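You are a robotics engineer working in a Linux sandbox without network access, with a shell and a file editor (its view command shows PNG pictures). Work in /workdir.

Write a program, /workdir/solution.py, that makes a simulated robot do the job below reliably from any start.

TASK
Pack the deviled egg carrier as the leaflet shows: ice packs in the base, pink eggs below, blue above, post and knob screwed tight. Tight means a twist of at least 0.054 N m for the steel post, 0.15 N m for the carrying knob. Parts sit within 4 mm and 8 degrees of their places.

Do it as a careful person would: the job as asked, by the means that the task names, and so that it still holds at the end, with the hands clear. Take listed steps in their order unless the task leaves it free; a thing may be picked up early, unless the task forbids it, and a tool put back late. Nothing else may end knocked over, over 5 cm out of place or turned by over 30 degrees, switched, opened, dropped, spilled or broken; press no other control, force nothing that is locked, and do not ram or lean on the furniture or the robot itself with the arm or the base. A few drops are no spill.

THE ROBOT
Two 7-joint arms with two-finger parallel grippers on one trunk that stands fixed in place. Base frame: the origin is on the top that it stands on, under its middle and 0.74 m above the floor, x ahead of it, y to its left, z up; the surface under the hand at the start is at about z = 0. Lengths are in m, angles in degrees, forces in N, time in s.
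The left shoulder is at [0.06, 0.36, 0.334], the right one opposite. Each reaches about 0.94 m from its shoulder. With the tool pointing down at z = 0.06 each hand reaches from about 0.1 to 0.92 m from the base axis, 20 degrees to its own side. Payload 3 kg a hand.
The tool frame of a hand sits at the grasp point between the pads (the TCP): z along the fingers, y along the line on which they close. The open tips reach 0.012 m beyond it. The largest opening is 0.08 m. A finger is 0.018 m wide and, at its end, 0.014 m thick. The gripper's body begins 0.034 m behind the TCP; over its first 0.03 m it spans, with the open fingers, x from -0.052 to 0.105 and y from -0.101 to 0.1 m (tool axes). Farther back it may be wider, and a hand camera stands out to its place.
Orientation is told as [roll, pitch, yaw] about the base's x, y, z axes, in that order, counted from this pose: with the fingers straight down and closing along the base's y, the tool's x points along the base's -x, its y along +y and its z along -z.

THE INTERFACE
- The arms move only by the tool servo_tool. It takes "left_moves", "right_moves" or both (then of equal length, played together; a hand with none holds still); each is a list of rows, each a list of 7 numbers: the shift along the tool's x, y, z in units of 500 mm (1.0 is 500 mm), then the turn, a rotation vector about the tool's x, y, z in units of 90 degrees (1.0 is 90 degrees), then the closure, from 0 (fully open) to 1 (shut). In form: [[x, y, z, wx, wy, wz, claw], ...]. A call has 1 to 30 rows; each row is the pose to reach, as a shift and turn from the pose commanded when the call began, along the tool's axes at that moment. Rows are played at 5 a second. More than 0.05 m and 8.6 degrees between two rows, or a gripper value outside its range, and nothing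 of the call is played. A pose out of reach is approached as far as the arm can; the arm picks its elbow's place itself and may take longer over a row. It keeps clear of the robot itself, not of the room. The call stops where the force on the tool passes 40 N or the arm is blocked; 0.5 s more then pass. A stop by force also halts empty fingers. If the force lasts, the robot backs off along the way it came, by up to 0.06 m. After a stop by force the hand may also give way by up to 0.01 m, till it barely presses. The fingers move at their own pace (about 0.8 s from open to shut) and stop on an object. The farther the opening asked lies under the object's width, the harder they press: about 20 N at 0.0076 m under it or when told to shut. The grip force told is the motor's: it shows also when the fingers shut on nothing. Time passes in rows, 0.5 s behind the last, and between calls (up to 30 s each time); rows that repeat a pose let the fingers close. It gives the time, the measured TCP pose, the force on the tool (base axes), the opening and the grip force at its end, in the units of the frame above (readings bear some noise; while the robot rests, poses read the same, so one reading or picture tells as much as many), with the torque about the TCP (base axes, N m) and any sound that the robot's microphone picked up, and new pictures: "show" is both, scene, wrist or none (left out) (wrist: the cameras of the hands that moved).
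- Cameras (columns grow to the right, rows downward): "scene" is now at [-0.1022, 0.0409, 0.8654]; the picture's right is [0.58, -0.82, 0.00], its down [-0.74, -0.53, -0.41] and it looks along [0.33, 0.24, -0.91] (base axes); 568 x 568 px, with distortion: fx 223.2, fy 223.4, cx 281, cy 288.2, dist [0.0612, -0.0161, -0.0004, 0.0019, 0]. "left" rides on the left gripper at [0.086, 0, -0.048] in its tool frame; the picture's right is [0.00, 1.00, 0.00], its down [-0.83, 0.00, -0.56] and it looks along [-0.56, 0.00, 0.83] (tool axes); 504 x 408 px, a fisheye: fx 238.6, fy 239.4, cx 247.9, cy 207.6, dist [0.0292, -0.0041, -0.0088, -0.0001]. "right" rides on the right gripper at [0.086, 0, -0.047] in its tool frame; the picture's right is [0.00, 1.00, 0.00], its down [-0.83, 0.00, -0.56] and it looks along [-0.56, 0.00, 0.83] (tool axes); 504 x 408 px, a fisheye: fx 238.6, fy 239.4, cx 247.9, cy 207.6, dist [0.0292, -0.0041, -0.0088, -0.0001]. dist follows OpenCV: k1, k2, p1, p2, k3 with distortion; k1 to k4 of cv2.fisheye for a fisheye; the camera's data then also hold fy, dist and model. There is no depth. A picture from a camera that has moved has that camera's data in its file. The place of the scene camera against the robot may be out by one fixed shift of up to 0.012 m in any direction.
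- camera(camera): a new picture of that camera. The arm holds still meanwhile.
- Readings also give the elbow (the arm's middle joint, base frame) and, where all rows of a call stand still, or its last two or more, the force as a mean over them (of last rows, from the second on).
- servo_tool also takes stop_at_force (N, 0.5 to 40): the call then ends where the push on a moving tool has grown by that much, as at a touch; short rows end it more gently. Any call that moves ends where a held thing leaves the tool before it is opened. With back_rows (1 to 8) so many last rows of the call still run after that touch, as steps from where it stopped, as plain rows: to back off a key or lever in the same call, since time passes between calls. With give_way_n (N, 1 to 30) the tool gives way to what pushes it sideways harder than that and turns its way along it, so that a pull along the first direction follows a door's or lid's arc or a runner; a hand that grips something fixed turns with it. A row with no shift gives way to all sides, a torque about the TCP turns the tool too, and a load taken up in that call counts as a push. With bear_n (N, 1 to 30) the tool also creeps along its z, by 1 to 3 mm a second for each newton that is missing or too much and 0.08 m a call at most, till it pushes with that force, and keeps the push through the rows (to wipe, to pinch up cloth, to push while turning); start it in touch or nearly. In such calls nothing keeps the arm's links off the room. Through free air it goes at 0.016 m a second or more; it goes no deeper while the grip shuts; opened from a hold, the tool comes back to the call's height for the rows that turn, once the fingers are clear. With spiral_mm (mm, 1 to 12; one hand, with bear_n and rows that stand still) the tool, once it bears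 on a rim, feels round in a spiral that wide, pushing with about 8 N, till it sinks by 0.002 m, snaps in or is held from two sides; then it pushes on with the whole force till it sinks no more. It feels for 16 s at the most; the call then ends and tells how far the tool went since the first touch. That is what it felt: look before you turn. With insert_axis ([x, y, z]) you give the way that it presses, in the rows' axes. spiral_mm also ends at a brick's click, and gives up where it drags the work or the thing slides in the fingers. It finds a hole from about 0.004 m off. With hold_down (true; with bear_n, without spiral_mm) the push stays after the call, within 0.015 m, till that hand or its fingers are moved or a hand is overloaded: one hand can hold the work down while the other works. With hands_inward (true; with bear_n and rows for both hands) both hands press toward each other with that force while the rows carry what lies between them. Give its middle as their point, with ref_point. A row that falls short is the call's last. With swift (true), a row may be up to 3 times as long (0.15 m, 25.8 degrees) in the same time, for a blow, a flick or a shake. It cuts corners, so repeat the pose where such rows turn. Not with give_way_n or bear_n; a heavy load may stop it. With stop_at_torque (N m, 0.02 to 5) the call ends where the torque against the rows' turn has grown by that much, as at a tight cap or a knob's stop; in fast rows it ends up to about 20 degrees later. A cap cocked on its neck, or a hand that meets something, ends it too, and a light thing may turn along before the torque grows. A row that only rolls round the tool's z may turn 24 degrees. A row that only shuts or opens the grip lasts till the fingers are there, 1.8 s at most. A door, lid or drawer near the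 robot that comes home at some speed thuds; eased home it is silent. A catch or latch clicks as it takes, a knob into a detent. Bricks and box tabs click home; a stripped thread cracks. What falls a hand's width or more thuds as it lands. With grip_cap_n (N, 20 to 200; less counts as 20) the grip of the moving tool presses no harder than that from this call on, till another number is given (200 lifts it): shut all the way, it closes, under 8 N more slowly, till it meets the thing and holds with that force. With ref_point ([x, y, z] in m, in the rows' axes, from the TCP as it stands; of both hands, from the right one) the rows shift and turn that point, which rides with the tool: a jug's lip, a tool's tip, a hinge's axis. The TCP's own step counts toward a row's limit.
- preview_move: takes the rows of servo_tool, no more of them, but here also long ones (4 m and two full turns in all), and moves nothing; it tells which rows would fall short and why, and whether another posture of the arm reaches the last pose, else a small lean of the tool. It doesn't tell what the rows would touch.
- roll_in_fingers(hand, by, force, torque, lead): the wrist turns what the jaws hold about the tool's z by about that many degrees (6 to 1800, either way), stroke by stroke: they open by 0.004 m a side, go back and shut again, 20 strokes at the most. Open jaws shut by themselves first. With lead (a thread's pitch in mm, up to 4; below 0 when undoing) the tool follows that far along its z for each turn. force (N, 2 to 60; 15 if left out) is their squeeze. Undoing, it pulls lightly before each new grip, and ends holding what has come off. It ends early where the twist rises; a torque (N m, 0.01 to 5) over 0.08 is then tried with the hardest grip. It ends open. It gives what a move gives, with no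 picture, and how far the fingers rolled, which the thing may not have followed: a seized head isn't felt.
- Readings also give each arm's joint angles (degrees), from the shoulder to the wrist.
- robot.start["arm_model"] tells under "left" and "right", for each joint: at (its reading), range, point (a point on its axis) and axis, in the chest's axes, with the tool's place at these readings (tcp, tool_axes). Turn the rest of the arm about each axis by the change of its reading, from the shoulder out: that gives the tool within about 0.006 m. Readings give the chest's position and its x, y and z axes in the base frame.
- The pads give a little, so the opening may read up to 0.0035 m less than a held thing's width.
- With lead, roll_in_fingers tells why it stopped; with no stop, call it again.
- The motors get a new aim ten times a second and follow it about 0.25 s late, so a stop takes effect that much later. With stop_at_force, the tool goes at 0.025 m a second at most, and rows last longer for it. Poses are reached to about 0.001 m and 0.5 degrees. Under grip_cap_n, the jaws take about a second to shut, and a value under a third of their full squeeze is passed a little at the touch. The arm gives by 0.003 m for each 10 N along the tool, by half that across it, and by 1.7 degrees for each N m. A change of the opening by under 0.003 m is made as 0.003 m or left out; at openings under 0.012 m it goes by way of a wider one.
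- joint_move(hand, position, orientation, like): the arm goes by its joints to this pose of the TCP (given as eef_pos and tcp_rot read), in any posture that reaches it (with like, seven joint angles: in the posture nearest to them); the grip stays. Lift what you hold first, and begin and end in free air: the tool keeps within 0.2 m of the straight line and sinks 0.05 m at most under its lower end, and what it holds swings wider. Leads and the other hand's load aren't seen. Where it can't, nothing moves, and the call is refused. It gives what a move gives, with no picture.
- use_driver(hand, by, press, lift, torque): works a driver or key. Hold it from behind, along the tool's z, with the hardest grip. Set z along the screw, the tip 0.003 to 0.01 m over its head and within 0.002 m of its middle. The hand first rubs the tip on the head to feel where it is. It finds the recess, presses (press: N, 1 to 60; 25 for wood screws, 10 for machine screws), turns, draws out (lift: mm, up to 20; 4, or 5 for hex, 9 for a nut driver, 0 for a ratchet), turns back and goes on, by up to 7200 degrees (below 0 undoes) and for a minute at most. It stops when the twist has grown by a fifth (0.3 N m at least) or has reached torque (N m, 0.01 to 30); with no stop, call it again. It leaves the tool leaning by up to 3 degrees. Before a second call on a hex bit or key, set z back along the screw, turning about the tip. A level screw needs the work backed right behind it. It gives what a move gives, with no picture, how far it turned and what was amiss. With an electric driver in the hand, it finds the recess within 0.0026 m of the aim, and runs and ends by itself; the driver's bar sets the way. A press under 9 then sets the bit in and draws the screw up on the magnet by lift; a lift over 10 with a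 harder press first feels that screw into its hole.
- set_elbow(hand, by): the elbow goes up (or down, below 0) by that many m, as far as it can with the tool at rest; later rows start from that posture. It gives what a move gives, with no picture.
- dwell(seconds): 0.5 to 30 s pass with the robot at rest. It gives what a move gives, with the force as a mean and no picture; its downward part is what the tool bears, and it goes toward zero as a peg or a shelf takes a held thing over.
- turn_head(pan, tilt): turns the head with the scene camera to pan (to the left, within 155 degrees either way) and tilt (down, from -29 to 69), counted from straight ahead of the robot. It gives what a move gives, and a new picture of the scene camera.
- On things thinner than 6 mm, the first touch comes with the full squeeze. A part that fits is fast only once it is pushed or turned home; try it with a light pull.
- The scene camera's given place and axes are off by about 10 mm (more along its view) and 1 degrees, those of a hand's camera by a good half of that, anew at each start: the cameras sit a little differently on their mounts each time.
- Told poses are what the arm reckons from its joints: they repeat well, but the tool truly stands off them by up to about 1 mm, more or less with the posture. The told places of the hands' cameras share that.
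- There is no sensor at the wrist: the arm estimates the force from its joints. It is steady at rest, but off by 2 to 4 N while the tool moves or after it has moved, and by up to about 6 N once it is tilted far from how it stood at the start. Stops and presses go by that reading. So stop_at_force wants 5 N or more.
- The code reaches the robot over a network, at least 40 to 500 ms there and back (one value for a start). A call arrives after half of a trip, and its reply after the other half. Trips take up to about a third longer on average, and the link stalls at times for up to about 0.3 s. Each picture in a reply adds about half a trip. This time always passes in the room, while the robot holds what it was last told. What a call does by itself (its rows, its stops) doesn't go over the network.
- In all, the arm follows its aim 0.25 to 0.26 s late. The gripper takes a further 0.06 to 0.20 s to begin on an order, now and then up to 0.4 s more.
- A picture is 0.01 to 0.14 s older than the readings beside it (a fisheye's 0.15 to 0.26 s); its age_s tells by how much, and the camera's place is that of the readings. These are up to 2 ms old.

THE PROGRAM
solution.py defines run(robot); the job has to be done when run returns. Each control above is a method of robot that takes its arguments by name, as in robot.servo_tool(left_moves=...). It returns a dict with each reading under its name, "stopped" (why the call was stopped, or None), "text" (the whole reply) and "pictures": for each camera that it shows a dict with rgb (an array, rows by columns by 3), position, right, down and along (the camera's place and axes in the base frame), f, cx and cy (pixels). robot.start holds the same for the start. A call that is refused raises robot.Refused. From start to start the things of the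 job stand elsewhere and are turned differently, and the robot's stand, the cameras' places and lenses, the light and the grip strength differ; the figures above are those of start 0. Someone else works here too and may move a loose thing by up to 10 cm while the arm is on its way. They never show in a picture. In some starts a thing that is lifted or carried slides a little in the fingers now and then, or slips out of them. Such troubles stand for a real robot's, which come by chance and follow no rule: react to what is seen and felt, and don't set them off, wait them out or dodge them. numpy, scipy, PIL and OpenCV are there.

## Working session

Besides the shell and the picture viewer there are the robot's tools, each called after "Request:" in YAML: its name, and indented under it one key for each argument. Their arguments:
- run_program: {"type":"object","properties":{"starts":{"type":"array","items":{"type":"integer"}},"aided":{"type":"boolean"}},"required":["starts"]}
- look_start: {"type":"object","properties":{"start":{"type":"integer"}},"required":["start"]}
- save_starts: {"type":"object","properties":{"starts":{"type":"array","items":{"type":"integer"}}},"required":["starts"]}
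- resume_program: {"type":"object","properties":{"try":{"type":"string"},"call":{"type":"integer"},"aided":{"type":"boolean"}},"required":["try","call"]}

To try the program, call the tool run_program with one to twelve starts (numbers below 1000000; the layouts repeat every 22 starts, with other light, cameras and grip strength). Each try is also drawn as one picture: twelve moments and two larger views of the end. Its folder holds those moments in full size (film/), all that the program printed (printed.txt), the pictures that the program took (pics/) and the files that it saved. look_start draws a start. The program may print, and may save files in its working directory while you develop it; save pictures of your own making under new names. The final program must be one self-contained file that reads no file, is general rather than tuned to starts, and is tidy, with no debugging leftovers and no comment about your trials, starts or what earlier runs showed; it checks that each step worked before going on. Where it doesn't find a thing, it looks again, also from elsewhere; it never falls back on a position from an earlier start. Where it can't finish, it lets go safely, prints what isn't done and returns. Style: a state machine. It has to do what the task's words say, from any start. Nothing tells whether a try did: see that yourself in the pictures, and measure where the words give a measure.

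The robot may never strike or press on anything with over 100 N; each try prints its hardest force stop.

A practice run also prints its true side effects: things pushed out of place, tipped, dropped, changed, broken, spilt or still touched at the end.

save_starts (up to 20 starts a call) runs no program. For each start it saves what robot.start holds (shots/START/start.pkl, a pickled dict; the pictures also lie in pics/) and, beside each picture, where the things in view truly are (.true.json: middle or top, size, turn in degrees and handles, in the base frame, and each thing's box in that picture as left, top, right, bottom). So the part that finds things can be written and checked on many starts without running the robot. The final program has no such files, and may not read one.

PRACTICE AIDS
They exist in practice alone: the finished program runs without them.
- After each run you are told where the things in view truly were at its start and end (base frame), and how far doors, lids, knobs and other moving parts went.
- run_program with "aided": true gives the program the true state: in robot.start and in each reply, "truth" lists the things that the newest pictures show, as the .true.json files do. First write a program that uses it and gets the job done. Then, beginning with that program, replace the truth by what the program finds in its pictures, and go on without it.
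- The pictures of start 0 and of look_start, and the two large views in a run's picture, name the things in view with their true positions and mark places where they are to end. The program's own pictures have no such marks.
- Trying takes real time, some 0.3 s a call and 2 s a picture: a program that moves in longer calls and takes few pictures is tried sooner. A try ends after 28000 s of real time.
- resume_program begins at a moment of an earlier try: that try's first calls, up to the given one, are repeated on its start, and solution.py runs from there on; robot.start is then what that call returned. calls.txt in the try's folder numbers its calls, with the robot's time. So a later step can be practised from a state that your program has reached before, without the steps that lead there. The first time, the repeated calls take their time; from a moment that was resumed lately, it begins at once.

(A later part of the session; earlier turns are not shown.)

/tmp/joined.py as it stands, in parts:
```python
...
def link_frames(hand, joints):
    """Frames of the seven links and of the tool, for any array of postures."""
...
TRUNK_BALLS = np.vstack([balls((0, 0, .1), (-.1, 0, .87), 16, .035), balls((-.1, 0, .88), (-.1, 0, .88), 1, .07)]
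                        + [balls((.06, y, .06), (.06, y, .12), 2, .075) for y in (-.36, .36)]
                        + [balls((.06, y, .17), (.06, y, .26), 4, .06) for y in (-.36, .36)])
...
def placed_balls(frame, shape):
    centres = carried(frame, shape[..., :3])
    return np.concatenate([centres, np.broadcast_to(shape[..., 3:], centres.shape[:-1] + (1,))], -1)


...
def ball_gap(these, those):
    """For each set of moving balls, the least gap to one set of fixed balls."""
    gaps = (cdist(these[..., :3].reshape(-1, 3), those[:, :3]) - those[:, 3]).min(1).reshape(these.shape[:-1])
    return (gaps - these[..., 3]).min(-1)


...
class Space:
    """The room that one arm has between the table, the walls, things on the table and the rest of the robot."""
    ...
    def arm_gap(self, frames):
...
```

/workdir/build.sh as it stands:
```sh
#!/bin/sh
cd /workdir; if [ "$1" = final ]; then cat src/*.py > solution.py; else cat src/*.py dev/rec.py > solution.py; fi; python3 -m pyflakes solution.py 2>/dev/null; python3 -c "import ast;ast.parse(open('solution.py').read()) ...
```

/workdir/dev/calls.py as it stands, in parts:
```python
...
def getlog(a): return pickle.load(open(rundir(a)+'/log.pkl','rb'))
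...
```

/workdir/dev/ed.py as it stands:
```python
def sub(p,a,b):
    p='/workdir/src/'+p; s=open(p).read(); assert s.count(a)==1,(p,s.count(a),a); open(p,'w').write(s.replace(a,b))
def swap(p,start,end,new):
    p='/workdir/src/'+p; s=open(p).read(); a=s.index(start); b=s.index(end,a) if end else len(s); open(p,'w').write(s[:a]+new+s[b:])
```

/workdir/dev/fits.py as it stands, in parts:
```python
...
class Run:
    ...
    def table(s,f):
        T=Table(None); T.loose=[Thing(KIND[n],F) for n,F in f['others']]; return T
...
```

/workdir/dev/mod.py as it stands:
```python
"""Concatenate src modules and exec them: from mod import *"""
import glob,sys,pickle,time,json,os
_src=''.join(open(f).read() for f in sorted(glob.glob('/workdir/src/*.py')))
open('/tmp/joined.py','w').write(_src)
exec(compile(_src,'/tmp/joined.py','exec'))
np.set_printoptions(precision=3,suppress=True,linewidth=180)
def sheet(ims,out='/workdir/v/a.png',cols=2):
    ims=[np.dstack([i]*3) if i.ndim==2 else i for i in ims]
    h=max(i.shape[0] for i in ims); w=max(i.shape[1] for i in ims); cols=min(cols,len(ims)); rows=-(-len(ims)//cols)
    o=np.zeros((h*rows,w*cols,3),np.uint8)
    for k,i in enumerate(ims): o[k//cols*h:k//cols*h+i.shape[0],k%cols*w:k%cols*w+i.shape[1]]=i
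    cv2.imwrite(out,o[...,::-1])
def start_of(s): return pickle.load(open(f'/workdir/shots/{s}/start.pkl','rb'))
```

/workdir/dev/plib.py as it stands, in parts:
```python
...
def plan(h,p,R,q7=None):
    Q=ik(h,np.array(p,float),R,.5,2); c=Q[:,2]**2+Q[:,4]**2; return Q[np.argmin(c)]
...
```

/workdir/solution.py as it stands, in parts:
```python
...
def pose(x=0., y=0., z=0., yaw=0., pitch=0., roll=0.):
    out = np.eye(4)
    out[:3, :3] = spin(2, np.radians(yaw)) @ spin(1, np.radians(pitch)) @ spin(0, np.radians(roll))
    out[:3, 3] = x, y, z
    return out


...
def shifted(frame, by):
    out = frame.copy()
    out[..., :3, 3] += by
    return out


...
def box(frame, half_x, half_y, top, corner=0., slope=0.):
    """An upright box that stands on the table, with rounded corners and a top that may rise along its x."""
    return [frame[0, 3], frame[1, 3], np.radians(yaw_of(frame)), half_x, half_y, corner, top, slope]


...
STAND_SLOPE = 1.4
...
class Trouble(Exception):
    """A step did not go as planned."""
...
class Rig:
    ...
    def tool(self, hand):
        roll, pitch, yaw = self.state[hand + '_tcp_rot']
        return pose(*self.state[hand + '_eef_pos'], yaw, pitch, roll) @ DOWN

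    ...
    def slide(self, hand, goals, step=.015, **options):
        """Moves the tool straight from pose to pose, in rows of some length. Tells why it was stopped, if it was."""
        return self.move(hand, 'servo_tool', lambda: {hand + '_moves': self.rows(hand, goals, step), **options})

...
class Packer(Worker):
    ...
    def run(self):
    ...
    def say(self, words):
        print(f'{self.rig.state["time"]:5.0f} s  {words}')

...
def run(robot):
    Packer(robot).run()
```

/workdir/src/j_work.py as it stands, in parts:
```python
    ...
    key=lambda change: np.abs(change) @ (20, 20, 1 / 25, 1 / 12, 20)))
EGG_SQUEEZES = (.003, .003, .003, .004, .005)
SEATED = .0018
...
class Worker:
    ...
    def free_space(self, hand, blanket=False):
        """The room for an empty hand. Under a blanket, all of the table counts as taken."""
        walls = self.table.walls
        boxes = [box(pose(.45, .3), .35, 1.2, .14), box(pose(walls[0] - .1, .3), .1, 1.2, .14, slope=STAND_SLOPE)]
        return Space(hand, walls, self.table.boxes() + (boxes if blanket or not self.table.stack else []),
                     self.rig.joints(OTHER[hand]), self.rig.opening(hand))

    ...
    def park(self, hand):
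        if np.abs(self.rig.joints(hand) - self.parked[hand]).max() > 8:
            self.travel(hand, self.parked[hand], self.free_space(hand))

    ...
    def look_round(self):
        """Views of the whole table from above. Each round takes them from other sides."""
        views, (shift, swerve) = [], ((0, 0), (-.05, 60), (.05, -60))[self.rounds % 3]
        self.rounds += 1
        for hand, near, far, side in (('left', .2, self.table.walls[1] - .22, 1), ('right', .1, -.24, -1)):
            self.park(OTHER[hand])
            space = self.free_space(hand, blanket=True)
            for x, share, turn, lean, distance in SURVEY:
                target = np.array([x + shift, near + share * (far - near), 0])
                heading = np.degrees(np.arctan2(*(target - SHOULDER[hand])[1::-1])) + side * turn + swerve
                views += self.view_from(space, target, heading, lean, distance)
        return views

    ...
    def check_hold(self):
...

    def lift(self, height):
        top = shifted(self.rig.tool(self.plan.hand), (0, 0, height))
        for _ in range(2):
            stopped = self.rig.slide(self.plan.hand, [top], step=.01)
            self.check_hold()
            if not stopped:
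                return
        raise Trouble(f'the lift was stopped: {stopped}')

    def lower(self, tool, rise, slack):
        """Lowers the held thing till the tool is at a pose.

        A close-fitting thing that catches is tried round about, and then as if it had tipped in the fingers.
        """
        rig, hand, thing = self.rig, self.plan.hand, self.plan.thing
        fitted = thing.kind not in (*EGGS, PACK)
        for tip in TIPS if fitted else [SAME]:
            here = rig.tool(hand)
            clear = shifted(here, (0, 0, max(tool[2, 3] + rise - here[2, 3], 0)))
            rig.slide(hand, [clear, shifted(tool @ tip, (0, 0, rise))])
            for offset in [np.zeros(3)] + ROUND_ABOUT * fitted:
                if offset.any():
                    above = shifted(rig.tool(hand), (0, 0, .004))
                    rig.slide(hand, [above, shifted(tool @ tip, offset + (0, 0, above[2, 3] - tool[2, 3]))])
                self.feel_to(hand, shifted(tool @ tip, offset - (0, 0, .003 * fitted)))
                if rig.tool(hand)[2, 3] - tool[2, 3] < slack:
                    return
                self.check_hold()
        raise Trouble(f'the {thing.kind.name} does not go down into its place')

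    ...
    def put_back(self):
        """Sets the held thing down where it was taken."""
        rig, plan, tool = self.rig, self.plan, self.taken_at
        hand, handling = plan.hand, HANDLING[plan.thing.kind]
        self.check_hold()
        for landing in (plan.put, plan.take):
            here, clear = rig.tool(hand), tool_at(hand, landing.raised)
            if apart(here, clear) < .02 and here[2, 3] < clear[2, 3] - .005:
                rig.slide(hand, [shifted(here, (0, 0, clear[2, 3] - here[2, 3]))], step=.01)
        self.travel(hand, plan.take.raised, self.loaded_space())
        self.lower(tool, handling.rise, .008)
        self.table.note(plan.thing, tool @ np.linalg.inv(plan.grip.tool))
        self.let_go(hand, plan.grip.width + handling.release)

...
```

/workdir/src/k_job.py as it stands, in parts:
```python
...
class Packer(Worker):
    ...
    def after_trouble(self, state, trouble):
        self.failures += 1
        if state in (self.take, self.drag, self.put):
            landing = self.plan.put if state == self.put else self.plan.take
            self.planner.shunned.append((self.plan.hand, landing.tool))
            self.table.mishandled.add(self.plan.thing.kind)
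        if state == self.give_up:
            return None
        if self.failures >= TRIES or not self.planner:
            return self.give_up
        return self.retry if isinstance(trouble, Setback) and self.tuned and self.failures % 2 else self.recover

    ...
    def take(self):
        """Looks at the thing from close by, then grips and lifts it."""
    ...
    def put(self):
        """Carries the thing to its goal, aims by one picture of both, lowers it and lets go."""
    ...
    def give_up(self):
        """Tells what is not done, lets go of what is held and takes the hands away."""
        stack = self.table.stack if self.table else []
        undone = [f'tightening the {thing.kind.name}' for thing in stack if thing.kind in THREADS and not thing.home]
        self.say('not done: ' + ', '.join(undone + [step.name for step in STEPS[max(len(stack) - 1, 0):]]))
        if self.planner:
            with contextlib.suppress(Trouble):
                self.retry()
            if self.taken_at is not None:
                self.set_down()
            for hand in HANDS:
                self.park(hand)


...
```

```bash
cd /workdir && ls runs/059_start904 runs/059_start904/pics | head -30; ls runs/059_start904/pics | wc -l; awk '$2>=296 && $2<=366' runs/059_start904/calls.txt | cut -c1-260
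```

```text
runs/059_start904:
calls.txt
film
film.png
pics
printed.txt
solution.py

runs/059_start904/pics:
000_left.json
000_left.png
000_right.json
000_right.png
000_scene.json
000_scene.png
005_left.json
005_left.png
007_left.json
007_left.png
010_left.json
010_left.png
012_left.json
012_left.png
015_left.json
015_left.png
017_left.json
017_left.png
021_right.json
021_right.png
023_right.json
126
176 296.9 s joint_move
177 297.1 s camera
178 298.9 s servo_tool
179 302.0 s joint_move
180 302.1 s camera
181 303.2 s joint_move
182 305.5 s servo_tool
183 306.5 s servo_tool
184 307.6 s dwell
185 308.7 s dwell
186 309.8 s dwell
187 310.9 s dwell
188 312.0 s dwell
189 313.1 s dwell
190 314.2 s dwell
191 315.3 s dwell
192 316.5 s servo_tool
193 317.5 s servo_tool
194 318.6 s dwell
195 319.7 s dwell
196 320.8 s dwell
197 321.9 s dwell
198 323.0 s dwell
199 324.1 s dwell
200 325.2 s dwell
201 326.4 s dwell
202 327.4 s servo_tool
203 328.6 s servo_tool
204 329.8 s dwell
205 330.9 s dwell
206 331.9 s dwell
207 333.1 s dwell
208 334.1 s dwell
209 335.2 s dwell
210 336.4 s dwell
211 337.4 s dwell
212 338.5 s servo_tool
213 339.5 s servo_tool
214 340.6 s dwell
215 341.7 s dwell
216 342.8 s dwell
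217 343.9 s dwell
218 345.0 s dwell
219 346.1 s dwell
220 347.2 s dwell
221 348.2 s dwell
222 349.3 s servo_tool
223 350.3 s servo_tool
224 351.4 s dwell
225 352.5 s dwell
226 353.6 s dwell
227 354.6 s dwell
228 355.8 s dwell
229 356.9 s dwell
230 357.9 s dwell
231 359.0 s dwell
232 360.1 s servo_tool
233 362.3 s servo_tool
234 364.0 s joint_move
235 365.0 s servo_tool
```

```bash
cd /workdir && awk '$2>=458 && $2<=484' runs/059_start904/calls.txt | cut -c1-260; echo; grep -n -i "force" runs/059_start1028/calls.txt | grep -v "stop_at_force\|force=" | head
```

```text
296 458.4 s servo_tool
297 459.6 s joint_move
298 459.7 s camera
299 462.6 s servo_tool
300 464.0 s joint_move
301 465.4 s joint_move
302 465.7 s camera
303 466.8 s joint_move
304 469.1 s servo_tool
305 470.2 s servo_tool
306 471.3 s dwell
307 472.4 s dwell
308 473.4 s servo_tool
309 474.7 s servo_tool
310 475.7 s joint_move
311 476.9 s servo_tool
312 477.8 s servo_tool
313 478.6 s joint_move
314 479.8 s servo_tool
315 480.6 s servo_tool
316 481.4 s joint_move
317 482.7 s servo_tool
318 483.5 s servo_tool
```

View /workdir/runs/059_start904/film.png

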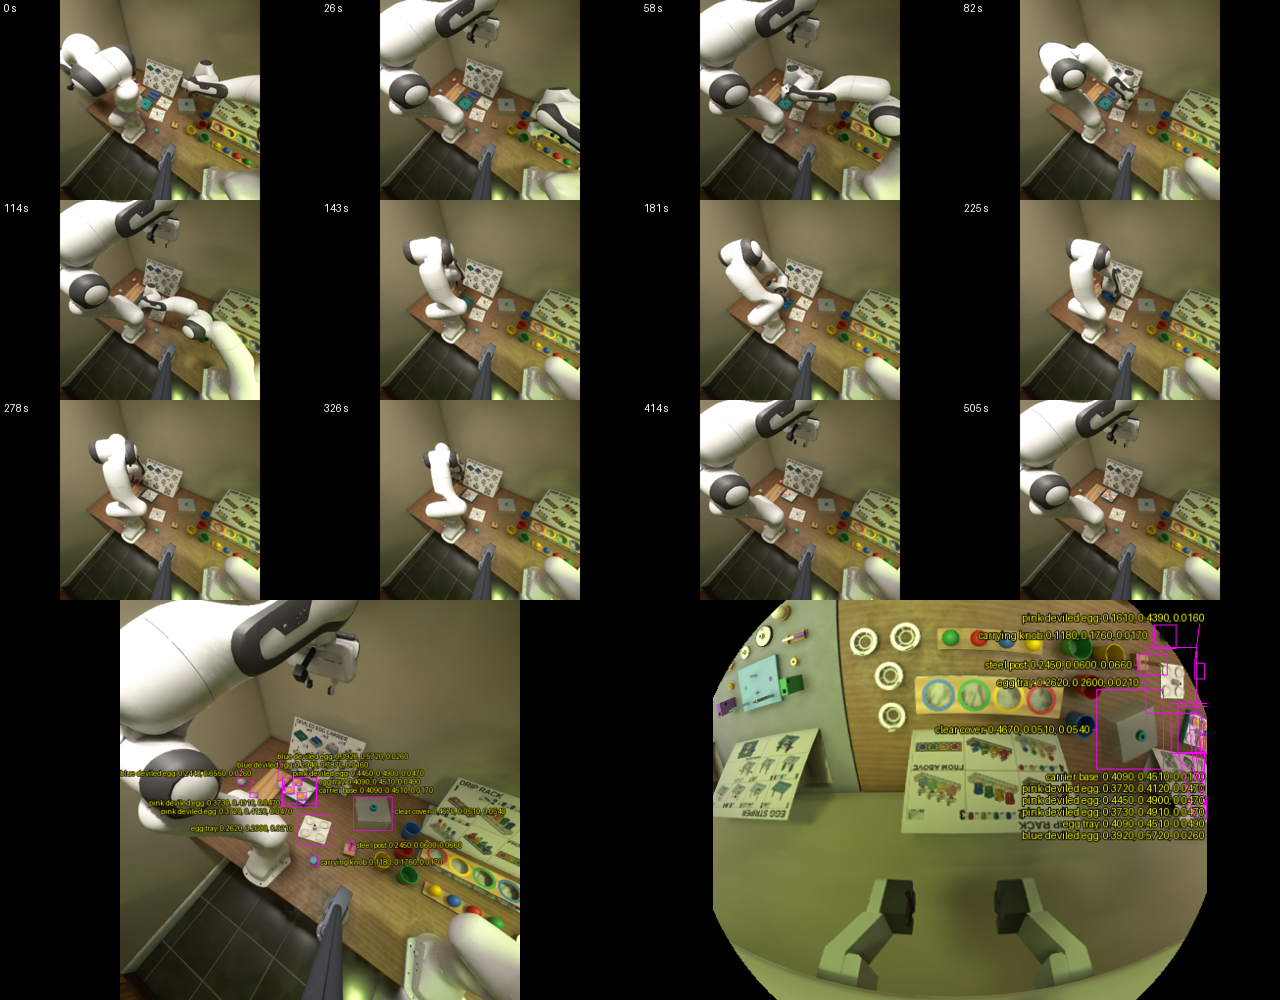

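```bash
cd /workdir && ls runs/059_start904/pics | grep png | tr '\n' ' '; cat runs/059_start904/pics/180_left.json | cut -c1-600; python3 - <<'E'
import cv2,numpy as np,glob
d='/workdir/runs/059_start904/pics/'
ims=[cv2.imread(d+f'{n}_left.png') for n in (180,302)]
cv2.imwrite('/workdir/v/a.png',np.hstack(ims))
E
cat runs/059_start904/pics/302_left.json | cut -c1-600; ls runs/059_start904/film; sed -n 1,30p dev/data.py
```

```text
000_left.png 000_right.png 000_scene.png 005_left.png 007_left.png 010_left.png 012_left.png 015_left.png 017_left.png 021_right.png 023_right.png 026_right.png 028_right.png 031_right.png 033_right.png 036_right.png 041_right.png 046_right.png 051_left.png 053_left.png 056_left.png 064_right.png 071_right.png 080_right.png 087_left.png 096_left.png 104_left.png 108_left.png 116_left.png 125_left.png 127_left.png 134_left.png 142_left.png 145_left.png 154_left.png 164_left.png 172_left.png 182_left.png 186_left.png 189_left.png 193_left.png 201_left.png 209_left.png 212_left.png 274_left.png 276_left.png 278_left.png 280_left.png 282_left.png 285_left.png 288_right.png 290_right.png 292_right.png 294_right.png 296_right.png 298_right.png 304_left.png 313_left.png 320_left.png 323_left.png 331_left.png 337_left.png 342_left.png 00_0s.png
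01_26s.png
02_58s.png
03_82s.png
04_114s.png
05_143s.png
06_181s.png
07_225s.png
08_278s.png
09_326s.png
10_414s.png
11_505s.png
import sys; sys.path.insert(0,'/workdir/dev')
from mod import *
class Fake:
    Refused=Exception
    def __init__(s,start): s.start=start
def load(run):
    """rig, list of (hand, view, truth) for every camera call, merged truth"""
    log=pickle.load(open(f'/workdir/runs/{run}/log.pkl','rb')); rig=Rig(Fake(log[0][2])); out=[]; T={}
    first=[rig.view_of(h,log[0][2]['pictures'][h]) for h in HANDS]
    for name,k,r in log:
        if isinstance(r,str): continue
        rig.state.update(r)
        if name=='camera':
            v=rig.view_of(k['camera'],r['pictures'][k['camera']]); v.hand=k['camera']; v.truth=r.get('truth'); v.tool=rig.tool(v.hand) if v.hand in HANDS else None; v.t=rig.state['time']; out.append(v)
            for t in r.get('truth') or []: T[(t['name'],tuple(np.round(t['centre'],2)))]=t
    return rig,first,out,list(T.values())
RUNS=sorted(os.path.basename(os.path.dirname(f)) for f in glob.glob('/workdir/runs/02[456]*/log.pkl'))
def ready(run):
    rig,first,V,T=load(run); f=f'/workdir/runs/{run}/fix.pkl'; S=[v for v in V if v.tool[2,3]>.24]
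    if not os.path.exists(f):
        calibrate(S,shared_details(S)); pickle.dump({h:rig.cameras[h].fix for h in HANDS},open(f,'wb'))
    for h,x in pickle.load(open(f,'rb')).items(): rig.cameras[h].fix=x
    for v in V+first: v.aim()
    learn_wood(S)
    return rig,S,[v for v in V if v.tool[2,3]<=.24],T
KINDS={'carrier base':BASE,'ice pack':PACK,'egg tray':TRAY,'pink deviled egg':PINK,'blue deviled egg':BLUE,'steel post':POST,'clear cover':COVER,'carrying knob':KNOB,'wooden block':BLOCK,'serving board':BOARD}
def tpose(t): return pose(*t['centre'][:2],t['foot_top_z'][0],t['yaw'])
def overlay(v,pieces,F,scale=4,pad=14,size=380):
    P=[outline(v,carried(F,p))[0] for p,*_ in pieces]; uv=v.project(np.vstack(P)); lo=uv.min(0)-pad; hi=uv.max(0)+pad; scale=size/(hi-lo).max(); c=(lo+hi)/2
    M=np.array([[scale,0,size/2-c[0]*scale],[0,scale,size/2-c[1]*scale]]); im=cv2.warpAffine(v.rgb,M,(size,size),flags=cv2.INTER_CUBIC)cat: runs/059_start904/pics/180_left.json: No such file or directory
[ WARN:0@0.009] global loadsave.cpp:275 findDecoder imread_('/workdir/runs/059_start904/pics/180_left.png'): can't open/read file: check file path/integrity
[ WARN:0@0.010] global loadsave.cpp:275 findDecoder imread_('/workdir/runs/059_start904/pics/302_left.png'): can't open/read file: check file path/integrity
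Traceback (most recent call last):
  File "<stdin>", line 4, in <module>
cv2.error: OpenCV(4.12.0) :-1: error: (-5:Bad argument) in function 'imwrite'
> Overload resolution failed:
>  - img data type = object is not supported
>  - Expected Ptr<cv::UMat> for argument 'img'

cat: runs/059_start904/pics/302_left.json: No such file or directory
```

View /workdir/v/a.png

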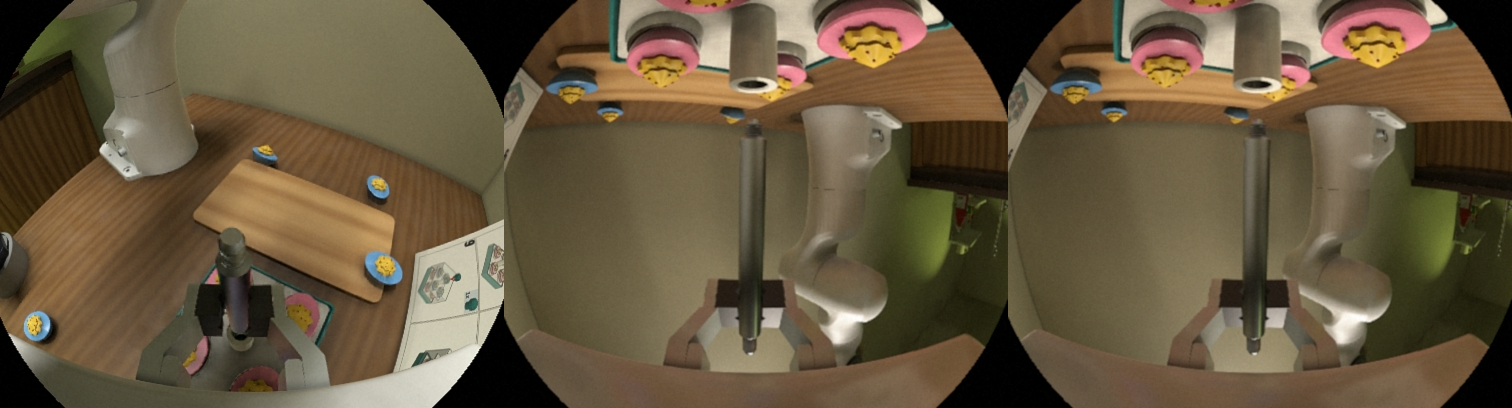

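```bash
cd /workdir && cat runs/059_start904/pics/212_left.json | cut -c1-500; echo; cat runs/059_start904/pics/342_left.json | cut -c1-500; python3 - <<'E'
import cv2,numpy as np,glob
d='/workdir/runs/059_start904/pics/'
ims=[cv2.imread(d+f'{n}_left.png') for n in (212,342)]+[cv2.resize(cv2.imread('/workdir/runs/059_start904/film/09_326s.png'),(408,408))]
cv2.imwrite('/workdir/v/a.png',np.hstack(ims))
E
paste <(grep camera runs/059_start904/calls.txt | tail -24) <(ls runs/059_start904/pics | grep png | tail -24)
```

```text
{"position": [0.4689, 0.7676, 0.1606], "right": [-0.0321, 0.9995, -0.0021], "down": [0.9431, 0.031, 0.3309], "along": [0.3308, 0.0088, -0.9436], "f": 238.6, "cx": 247.9, "cy": 207.6, "fy": 239.4, "dist": [0.0292, -0.0041, -0.0088, -0.0001], "model": "fisheye", "age_s": 0.223}

{"position": [0.2131, 0.4456, 0.1638], "right": [-0.1468, 0.9891, 0.0039], "down": [0.9248, 0.1387, -0.3542], "along": [-0.3509, -0.0483, -0.9352], "f": 238.6, "cx": 247.9, "cy": 207.6, "fy": 239.4, "dist": [0.0292, -0.0041, -0.0088, -0.0001], "model": "fisheye", "age_s": 0.226}
159 270.5 s camera	189_left.png
162 277.7 s camera	193_left.png
170 288.9 s camera	201_left.png
177 297.1 s camera	209_left.png
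180 302.1 s camera	212_left.png
238 367.8 s camera	274_left.png
240 370.7 s camera	276_left.png
242 373.7 s camera	278_left.png
244 377.3 s camera	280_left.png
246 380.3 s camera	282_left.png
248 383.1 s camera	285_left.png
251 388.2 s camera	288_right.png
253 390.9 s camera	290_right.png
255 393.6 s camera	292_right.png
257 396.6 s camera	294_right.png
259 400.0 s camera	296_right.png
261 403.0 s camera	298_right.png
266 418.6 s camera	304_left.png
275 430.2 s camera	313_left.png
281 437.7 s camera	320_left.png
284 441.9 s camera	323_left.png
292 452.1 s camera	331_left.png
298 459.7 s camera	337_left.png
302 465.7 s camera	342_left.png
```

View /workdir/v/a.png

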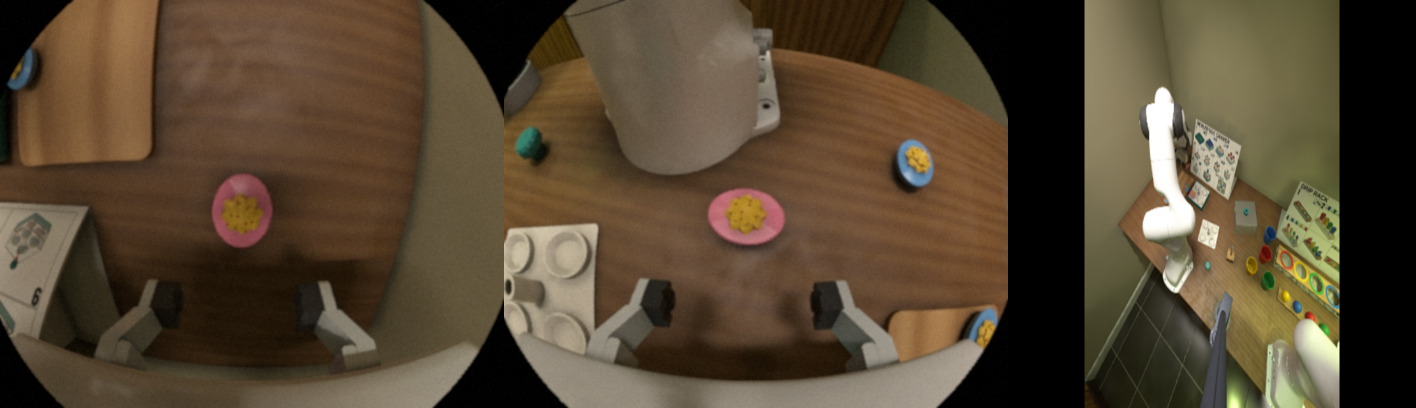

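```bash
cd /workdir && grep -h "PLAN.*pink egg at \[ \?0.16[0-9] \+0.4[34]" runs/*/notes.txt | head -5; grep -l "PLAN.*pink egg at \[ \?0.16[0-9] \+0.4[34]" runs/*/notes.txt; ./build.sh && cat >> solution.py <<'E'

def probe(p):
    call = p.rig.call; seen = []
    def call_(name, **k):
        r = call(name, **k)
        if r.get('stopped') and 'limit at 40' in r['stopped']:
            seen.append(1); p.say('trouble? FORCE ' + name)
        if seen and r['time'] > 520: raise SystemExit
        return r
    p.rig.call = call_
    with contextlib.suppress(SystemExit):
        p.run()
E
```

```text
 221   358 s  PLAN left pink egg at [ 0.162  0.439 -0.   ] lean 15 width 0.054 cost 5.6 
 261   415 s  PLAN left pink egg at [ 0.162  0.439 -0.   ] lean 15 width 0.054 cost 5.5 
 300   480 s  PLAN left pink egg at [ 0.162  0.439 -0.   ] lean 15 width 0.054 cost 5.6 
 339   544 s  PLAN left pink egg at [ 0.162  0.439 -0.   ] lean 45 width 0.054 cost 4.9 to [0.1  0.72]
 305   551 s  PLAN left pink egg at [ 0.161  0.439 -0.   ] lean 55 width 0.053 cost 5.2 to [0.1  0.72]
runs/031_start2/notes.txt
runs/044_start2/notes.txt
runs/053_start706/notes.txt
2662 solution.py
```

Request:
run_program:
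  starts: [904,1028]
  aided: true

```text
start 904: the program ran to its end; ended at 1006 s after 493 calls; force stops 0; side effects: none; picture: runs/060_start904/film.png
truly, at the start (base frame, m): carrier base middle [0.301, 0.44, 0.017], turned -91.0 degrees; ice pack middle [0.419, 0.423, 0.01], turned -95.0 degrees; ice pack middle [0.472, 0.421, 0.01], turned -91.0 degrees; egg tray middle [0.262, 0.26, 0.021], turned -77.0 degrees; pink deviled egg middle [0.162, 0.439, 0.016], turned 90.0 degrees; pink deviled egg middle [0.173, 0.528, 0.016], turned 75.0 degrees; pink deviled egg middle [0.521, 0.769, 0.016], turned 178.0 degrees; pink deviled egg middle [0.468, 0.667, 0.026], turned -164.0 degrees; egg tray middle [0.421, 0.267, 0.021], turned -90.0 degrees; blue deviled egg middle [0.087, 0.586, 0.016], turned -25.0 degrees; blue deviled egg middle [0.244, 0.655, 0.026], turned -43.0 degrees; blue deviled egg middle [0.294, 0.787, 0.016], turned -104.0 degrees; blue deviled egg middle [0.392, 0.572, 0.026], turned 45.0 degrees; clear cover middle [0.467, 0.051, 0.054], turned 119.0 degrees; steel post middle [0.245, 0.06, 0.066], turned -76.0 degrees; carrying knob middle [0.118, 0.176, 0.017], turned 164.0 degrees
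truly, at the end (base frame, m): carrier base middle [0.408, 0.449, 0.017], turned -91.0 degrees; egg tray middle [0.408, 0.449, 0.091], turned -91.0 degrees; pink deviled egg middle [0.445, 0.411, 0.046], turned 90.0 degrees; pink deviled egg middle [0.372, 0.411, 0.046], turned 89.0 degrees; pink deviled egg middle [0.445, 0.487, 0.046], turned 88.0 degrees; egg tray middle [0.409, 0.449, 0.049], turned -91.0 degrees; blue deviled egg middle [0.444, 0.409, 0.088], turned -91.0 degrees; blue deviled egg middle [0.445, 0.487, 0.088], turned -91.0 degrees; blue deviled egg middle [0.373, 0.489, 0.088], turned -91.0 degrees; blue deviled egg middle [0.371, 0.411, 0.088], turned -91.0 degrees; clear cover middle [0.408, 0.449, 0.077], turned 89.0 degrees; carrying knob middle [0.408, 0.449, 0.147], turned 140.0 degrees
 1006 s  the carrier is packed
calls 494 real 1726 cpu 58 MB 279

start 1028: the program ran to its end; ended at 387 s after 222 calls; force stops 1, the hardest at 40 N; side effects: none; picture: runs/060_start1028/film.png
truly, at the start (base frame, m): carrier base middle [0.283, 0.443, 0.017], turned -89.0 degrees; ice pack middle [0.421, 0.399, 0.01], turned -93.0 degrees; ice pack middle [0.48, 0.463, 0.01], turned -89.0 degrees; egg tray middle [0.224, 0.257, 0.021], turned -52.0 degrees; pink deviled egg middle [0.474, 0.759, 0.016], turned 107.0 degrees; pink deviled egg middle [0.148, 0.527, 0.016], turned -58.0 degrees; pink deviled egg middle [0.208, 0.779, 0.016], turned -135.0 degrees; pink deviled egg middle [0.451, 0.667, 0.026], turned -94.0 degrees; egg tray middle [0.428, 0.241, 0.021], turned -84.0 degrees; blue deviled egg middle [0.244, 0.569, 0.026], turned -53.0 degrees; blue deviled egg middle [0.477, 0.588, 0.026], turned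 40.0 degrees; blue deviled egg middle [0.376, 0.569, 0.026], turned -72.0 degrees; blue deviled egg middle [0.134, 0.638, 0.016], turned -96.0 degrees; clear cover middle [0.547, 0.046, 0.054], turned -110.0 degrees; steel post middle [0.273, 0.117, 0.066], turned -80.0 degrees; carrying knob middle [0.138, 0.049, 0.017], turned -123.0 degrees
truly, at the end (base frame, m): carrier base middle [0.421, 0.431, 0.017], turned -90.0 degrees; egg tray middle [0.224, 0.257, 0.021], turned -52.0 degrees; pink deviled egg middle [0.474, 0.759, 0.016], turned 107.0 degrees; pink deviled egg middle [0.148, 0.527, 0.016], turned -58.0 degrees; pink deviled egg middle [0.208, 0.779, 0.016], turned -135.0 degrees; pink deviled egg middle [0.451, 0.667, 0.026], turned -94.0 degrees; egg tray middle [0.42, 0.432, 0.049], turned -90.0 degrees; blue deviled egg middle [0.244, 0.569, 0.026], turned -53.0 degrees; blue deviled egg middle [0.477, 0.588, 0.026], turned 40.0 degrees; blue deviled egg middle [0.376, 0.569, 0.026], turned -72.0 degrees; blue deviled egg middle [0.134, 0.638, 0.016], turned -96.0 degrees; clear cover middle [0.547, 0.046, 0.054], turned -110.0 degrees; steel post middle [0.273, 0.117, 0.066], turned -80.0 degrees; carrying knob middle [0.138, 0.049, 0.017], turned -123.0 degrees
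  141 s  trouble in take: the ice pack has slipped out of the fingers
  209 s  trouble in take: the fingers did not close on the ice pack
  359 s  trouble? FORCE servo_tool
  369 s  trouble in check: 'time'
  372 s  trouble in survey: 'time'
  374 s  trouble in survey: 'time'
  377 s  trouble in survey: 'time'
  379 s  trouble in survey: 'time'
  381 s  trouble in survey: 'time'
  384 s  trouble in survey: 'time'
  384 s  not done: lower tray, pink egg, pink egg, pink egg, pink egg, post, upper tray, blue egg, blue egg, b
calls 223 real 650 cpu 54 MB 270
```

```bash
cd /workdir && grep "pink egg\|refused" runs/060_start904/notes.txt | cut -c1-140 | head -40; echo; grep -B3 -A3 "FORCE" runs/060_start1028/notes.txt | cut -c1-140; python3 - <<'E'
import sys; sys.path.insert(0,'/workdir/dev')
from fits import *
log=getlog('060_start1028')
i=[i for i,(n,k,r) in enumerate(log) if isinstance(r,dict) and r.get('stopped') and 'limit at 40' in r['stopped']][0]
for j in range(i-8,i+6):
    n,k,r=log[j]
    if isinstance(r,dict) and 'time' in r:
        h='left' if 'left_moves' in k or k.get('hand')=='left' else 'right'
        print(j,n,h,{a:b for a,b in k.items() if a in('bear_n','stop_at_force')},len(k.get(h+'_moves',[])),r['time'],r[h+'_eef_pos'],r[h+'_tcp_rot'],r[h+'_ft_force'],r[h+'_gripper_width'],(r['stopped'] or '')[:60])
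print([t for t in log[i+3][2].get('truth',[]) if 'tray' in t['name'] or 'base' in t['name']][:3] if isinstance(log[i+3][2],dict) else '')
E
sed -n 1,200p runs/053_start706/notes.txt | grep -A8 "0.161  0.439" | cut -c1-130; grep -A8 "0.162  0.439" runs/044_start2/notes.txt | cut -c1-150 | head -30
```

```text
 161   273 s  PLAN left pink egg at [0.469 0.667 0.01 ] lean 0 width 0.041 cost 0.7 
 182   305 s  pink egg is in place
 182   305 s  PLAN left pink egg at [0.522 0.769 0.   ] lean 0 width 0.041 cost 1.3 
 201   332 s  pink egg is in place
 201   332 s  PLAN left pink egg at [ 0.173  0.527 -0.   ] lean 30 width 0.041 cost 2.6 
 225   365 s  pink egg is in place
 225   365 s  PLAN left pink egg at [ 0.162  0.439 -0.   ] lean 55 width 0.053 cost 5.3 to [0.1  0.72]
 245   394 s  pink egg is set down elsewhere
 245   394 s  PLAN left pink egg at [ 0.101  0.72  -0.   ] lean 0 width 0.041 cost 0.7 
 264   419 s  pink egg is in place

 171   307 s  PLAN left tray at [ 0.428  0.241 -0.   ] lean 12 width 0.020 cost 0.6 
 180   319 s  PLAN left tray at [ 0.428  0.241 -0.   ] lean 12 width 0.020 cost 0.6 
 187   328 s  PLAN left tray at [ 0.428  0.241 -0.   ] lean 12 width 0.020 cost 0.6 
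 202   359 s  trouble? FORCE servo_tool
 207   369 s  trouble in check: 'time'
 209   372 s  trouble in survey: 'time'
 211   374 s  trouble in survey: 'time'
194 servo_tool left {} 5 338.2 [0.428, 0.2414, 0.0794] [-0.2, 12.1, -16.4] [-0.8, -0.1, -1.1] 0.0199 
195 joint_move left {} 0 339.7 [0.5223, 0.3889, 0.1329] [-0.2, 12.1, -22.7] [-1.9, 0.5, -1.4] 0.0201 
197 joint_move left {} 0 342.0 [0.4212, 0.4309, 0.1126] [0.0, 12.2, -22.9] [-0.1, -0.6, -0.9] 0.0199 
198 servo_tool left {} 2 343.8 [0.4198, 0.4313, 0.1132] [0.0, 12.2, -22.9] [-0.2, -0.5, -1.1] 0.0199 
199 servo_tool left {'stop_at_force': 7.0} 6 346.5 [0.422, 0.431, 0.0706] [0.0, 12.0, -22.6] [0.5, -1.1, 2.3] 0.0199 stopped in row 5 (left hand): the force on the tool changed 
200 servo_tool left {'stop_at_force': 7.0} 4 347.9 [0.4216, 0.431, 0.0705] [0.0, 11.8, -22.6] [0.5, -1.1, 1.5] 0.0199 stopped in row 4 (left hand): the force on the tool changed 
201 servo_tool left {'bear_n': 3} 29 354.2 [0.4217, 0.4311, 0.0704] [0.0, 11.7, -22.4] [-1.0, -0.7, 3.4] 0.0199 
202 servo_tool left {'bear_n': 3} 29 358.6 [0.4222, 0.4298, 0.0706] [0.2, 11.6, -19.9] [0.0, 1.5, 0.1] 0.0199 stopped in row 20 (left hand): the force on the tool passed 
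203 servo_tool left {'bear_n': 3} 29 365.0 [0.4225, 0.4308, 0.0705] [0.0, 11.9, -22.7] [0.2, -2.1, 3.6] 0.0199 
204 servo_tool left {} 1 366.4 [0.4224, 0.4308, 0.0704] [-0.1, 11.9, -22.7] [0.1, -0.5, 0.0] 0.0319 
205 servo_tool left {} 4 367.8 [0.4275, 0.4282, 0.099] [0.0, 11.9, -22.7] [-1.8, -1.0, -0.2] 0.0319 
206 joint_move left {} 0 368.7 [0.4361, 0.4251, 0.1435] [0.0, 11.9, -22.7] [0.1, -0.5, -1.6] 0.0319 
[{'name': 'carrier base', 'centre': [0.421, 0.431, 0.017], 'size': [0.15, 0.134, 0.034], 'yaw': -90.0, 'tilt': 0, 'foot_top_z': [0.0, 0.034]}, {'name': 'egg tray', 'centre': [0.224, 0.257, 0.021], 'size': [0.142, 0.126, 0.042], 'yaw': -52.0, 'tilt': 0, 'foot_top_z': [0.0, 0.042]}, {'name': 'egg tray', 'centre': [0.42, 0.432, 0.049], 'size': [0.142, 0.126, 0.042], 'yaw': -90.0, 'tilt': 0, 'foot_top_z': [0.028, 0.07]}]
```

```bash
cd /workdir && python3 - <<'E'
import sys; sys.path.insert(0,'/workdir/dev')
from fits import *
for run,a,b in (('060_start904',225,240),('053_start706',305,320)):
    log=getlog(run); print(run)
    for j in range(a,b):
        n,k,r=log[j]
        if isinstance(r,str): print(j,n,'REFUSED',r[:80],np.round(k.get('like',[])))
        elif 'time' in r and n!='dwell':
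            q=np.array(r['left_joint angles']); F=link_frames('left',q); S=Space('left',np.array([2,2.]),[],opening=r['left_gripper_width'])
            print(j,n,len(k.get('left_moves',[])),r['time'],r['left_eef_pos'],r['left_tcp_rot'],q.round(),'trunk %.3f arm %.3f'%(ball_gap(placed_balls(F[7],S.tool_shape),TRUNK_BALLS),S.arm_gap(F)),(r['stopped'] or '')[:40], [l for l in r['text'].split('\n') if 'short' in l or 'clear' in l][:1])
E
grep -h "refused" runs/04[4-9]*/notes.txt runs/05[23]*/notes.txt runs/060*/notes.txt | cut -c6-90 | sort | uniq -c | sort -rn | head -5; grep -h "fell short\|falls short" -r runs/05[23]*/notes.txt | head -3
```

```text
060_start904
226 servo_tool 1 368.9 [0.428, 0.4675, 0.1667] [0.1, 5.0, -134.9] [ -20.  -11.    4.  162.   -4.   25. -148.] trunk 0.252 arm 0.040  []
227 joint_move 0 371.9 [0.3255, 0.4601, 0.126] [-21.9, 28.1, -71.2] [-22.  -4.  12. 159. -25.  56. -55.] trunk 0.141 arm 0.040  []
228 joint_move 0 374.0 [0.2213, 0.4535, 0.0655] [0.0, 55.1, 14.1] [-21.  14.  -2. 156.  -8.  65.  -2.] trunk 0.092 arm 0.040  []
230 joint_move 0 375.3 [0.1901, 0.4455, 0.0426] [0.1, 55.0, 13.6] [-21.  17.  -3. 161. -10.  58.  -1.] trunk 0.060 arm 0.040  []
231 servo_tool 5 377.7 [0.162, 0.4388, 0.0233] [0.0, 55.0, 14.1] [-22.  20.  -4. 164. -11.  51.  -1.] trunk 0.036 arm 0.040  []
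232 servo_tool 1 378.9 [0.1621, 0.4387, 0.0234] [0.0, 55.0, 14.0] [-22.  20.  -4. 164. -11.  51.  -1.] trunk 0.036 arm 0.040 stopped in row 1 (left hand): the held t []
235 servo_tool 4 382.5 [0.1617, 0.4385, 0.0635] [0.0, 55.0, 14.0] [-22.  10.  -4. 167. -11.  59.  -2.] trunk 0.032 arm 0.040  []
236 joint_move 0 383.9 [0.1312, 0.5789, 0.073] [-0.6, 54.9, 14.4] [-44.  13.  -7. 156. -31.  63.  -9.] trunk 0.099 arm 0.040  []
237 joint_move 0 385.4 [0.1005, 0.7203, 0.0627] [0.1, 55.1, 15.4] [-66.  24.  -0. 137. -43.  68. -15.] trunk 0.209 arm 0.040  []
239 joint_move 0 386.4 [0.1006, 0.72, 0.0626] [0.3, 55.1, 15.3] [-66.  24.  -0. 138. -44.  68. -15.] trunk 0.208 arm 0.040  []
053_start706
305 servo_tool 5 564.2 [0.2617, 0.2602, 0.0795] [0.0, 24.0, -9.4] [ 16.  -5.   9. 171.  11.  38.   5.] trunk 0.084 arm 0.040  []
306 joint_move 0 565.9 [0.4353, 0.3626, 0.2196] [-0.1, 23.8, -19.6] [  4.  -7.  -1. 142.  -7.  68. -13.] trunk 0.244 arm 0.040  []
307 joint_move 0 567.0 [0.5096, 0.4063, 0.2217] [-0.2, 23.9, -24.0] [  2.   4.  -4. 128. -10.  70. -20.] trunk 0.325 arm 0.040  []
309 joint_move 0 568.7 [0.4088, 0.4509, 0.2018] [0.0, 24.0, -24.1] [  6.  -9. -15. 148. -17.  63. -22.] trunk 0.238 arm 0.040  []
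310 servo_tool 2 569.7 [0.4109, 0.4519, 0.2015] [0.0, 24.0, -24.1] [  6.  -9. -15. 147. -17.  63. -22.] trunk 0.241 arm 0.040  []
311 servo_tool 9 572.0 [0.4107, 0.4516, 0.1687] [0.0, 24.0, -24.1] [  5.  -4. -15. 148. -17.  57. -22.] trunk 0.237 arm 0.040 stopped in row 3 (left hand): the force  []
312 servo_tool 7 575.3 [0.4104, 0.4514, 0.1106] [0.0, 24.0, -24.1] [  5.   5. -15. 149. -16.  47. -21.] trunk 0.235 arm 0.040  []
313 servo_tool 1 576.8 [0.4103, 0.4514, 0.1105] [0.0, 24.0, -24.1] [  5.   5. -15. 149. -16.  47. -21.] trunk 0.235 arm 0.040  []
314 servo_tool 4 578.1 [0.4219, 0.4462, 0.137] [0.0, 24.0, -24.1] [  6.   2. -14. 147. -16.  52. -21.] trunk 0.246 arm 0.040  []
315 joint_move 0 579.3 [0.4384, 0.4384, 0.1786] [0.0, 24.0, -24.1] [  6.  -2. -13. 143. -14.  60. -21.] trunk 0.259 arm 0.040  []
317 servo_tool 1 580.6 [0.4385, 0.4385, 0.1785] [0.0, 24.0, -24.1] [  6.  -2. -13. 143. -14.  60. -21.] trunk 0.259 arm 0.040  []
318 joint_move 0 583.5 [0.3143, 0.5538, 0.1945] [-0.1, -18.1, -46.8] [ -41.  -26.   -2.  168.   27.   41. -111.] trunk 0.152 arm 0.040  []
     19 refused it found no way there; nothing moved
```

```bash
cd /workdir && cat > /tmp/e9.py <<'E'
import sys; sys.path.insert(0,'/workdir/dev')
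from ed import *
swap('j_work.py', '    def lift(self, height):', '    def lower(self', '''    def lift(self, height):
        """Lifts the held thing straight up. If the arm falls short of that, it also backs out the way it came."""
        rig, hand = self.rig, self.plan.hand
        top = shifted(rig.tool(hand), (0, 0, height))
        for _ in range(2):
            stopped = rig.slide(hand, [top], step=.01)
            self.check_hold()
            if not stopped:
                break
        else:
            raise Trouble(f'the lift was stopped: {stopped}')
        if rig.tool(hand)[2, 3] < top[2, 3] - .012:
            rig.slide(hand, [rig.tool(hand) @ pose(z=-.04)], step=.01)

''')
sub('j_work.py', '''        """Sets the held thing down where it was taken."""''', '''        """Lowers the held thing where it was taken, as far as it goes, and lets it go."""''')
sub('j_work.py', """        self.lower(tool, handling.rise, .008)
""", """        with contextlib.suppress(Trouble):
            self.lower(tool, handling.rise, .008)
""")
sub('j_work.py', """            space = self.free_space(hand, blanket=True)
""", """            if self.table.stack and self.rig.tool(hand)[2, 3] < BLANKET + .03:
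                self.park(hand)
            space = self.free_space(hand, blanket=True)
""")
sub('j_work.py', """        boxes = [box(pose(.45, .3), .35, 1.2, .14), box(pose(walls[0] - .1, .3), .1, 1.2, .14, slope=STAND_SLOPE)]
""", """        boxes = [box(pose(.45, .3), .35, 1.2, BLANKET),
                 box(pose(walls[0] - .1, .3), .1, 1.2, BLANKET, slope=STAND_SLOPE)]
""")
sub('j_work.py', "EGG_SQUEEZES = ", "BLANKET = .14\nEGG_SQUEEZES = ")
sub('k_job.py', """            landing = self.plan.put if state == self.put else self.plan.take
            self.planner.shunned.append((self.plan.hand, landing.tool))
""", """            if state == self.put:
                self.planner.shunned.append((self.plan.hand, self.plan.put.tool))
            if state != self.put or isinstance(trouble, Setback):
                self.planner.shunned.append((self.plan.hand, self.plan.take.tool))
""")
E
python3 /tmp/e9.py && ./build.sh final && awk 'length>120' solution.py; diff dev/final_v1.py solution.py; cp solution.py dev/final_v2.py; python3 -c "
import importlib.util as u; s=u.spec_from_file_location('s','/workdir/solution.py'); m=u.module_from_spec(s); import sys; sys.modules['s']=m; s.loader.exec_module(m); print('ok')"
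```

```text
2593 solution.py
1880a1881
> BLANKET = .14
1916c1917,1918
<         boxes = [box(pose(.45, .3), .35, 1.2, .14), box(pose(walls[0] - .1, .3), .1, 1.2, .14, slope=STAND_SLOPE)]
---
>         boxes = [box(pose(.45, .3), .35, 1.2, BLANKET),
>                  box(pose(walls[0] - .1, .3), .1, 1.2, BLANKET, slope=STAND_SLOPE)]
1964a1967,1968
>             if self.table.stack and self.rig.tool(hand)[2, 3] < BLANKET + .03:
>                 self.park(hand)
2077c2081,2083
<         top = shifted(self.rig.tool(self.plan.hand), (0, 0, height))
---
>         """Lifts the held thing straight up. If the arm falls short of that, it also backs out the way it came."""
>         rig, hand = self.rig, self.plan.hand
>         top = shifted(rig.tool(hand), (0, 0, height))
2079c2085
<             stopped = self.rig.slide(self.plan.hand, [top], step=.01)
---
>             stopped = rig.slide(hand, [top], step=.01)
2082,2083c2088,2092
<                 return
<         raise Trouble(f'the lift was stopped: {stopped}')
---
>                 break
>         else:
>             raise Trouble(f'the lift was stopped: {stopped}')
>         if rig.tool(hand)[2, 3] < top[2, 3] - .012:
>             rig.slide(hand, [rig.tool(hand) @ pose(z=-.04)], step=.01)
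2149c2158
<         """Sets the held thing down where it was taken."""
---
>         """Lowers the held thing where it was taken, as far as it goes, and lets it go."""
2158c2167,2168
<         self.lower(tool, handling.rise, .008)
---
>         with contextlib.suppress(Trouble):
>             self.lower(tool, handling.rise, .008)
2220,2221c2230,2233
<             landing = self.plan.put if state == self.put else self.plan.take
<             self.planner.shunned.append((self.plan.hand, landing.tool))
---
>             if state == self.put:
>                 self.planner.shunned.append((self.plan.hand, self.plan.put.tool))
>             if state != self.put or isinstance(trouble, Setback):
>                 self.planner.shunned.append((self.plan.hand, self.plan.take.tool))
ok
```

```bash
cd /workdir; cmp solution.py dev/final_v2.py && echo same; wc -l solution.py; python3 -c "import solution; print('ok')"
```

```text
same
2593 solution.py
ok
```

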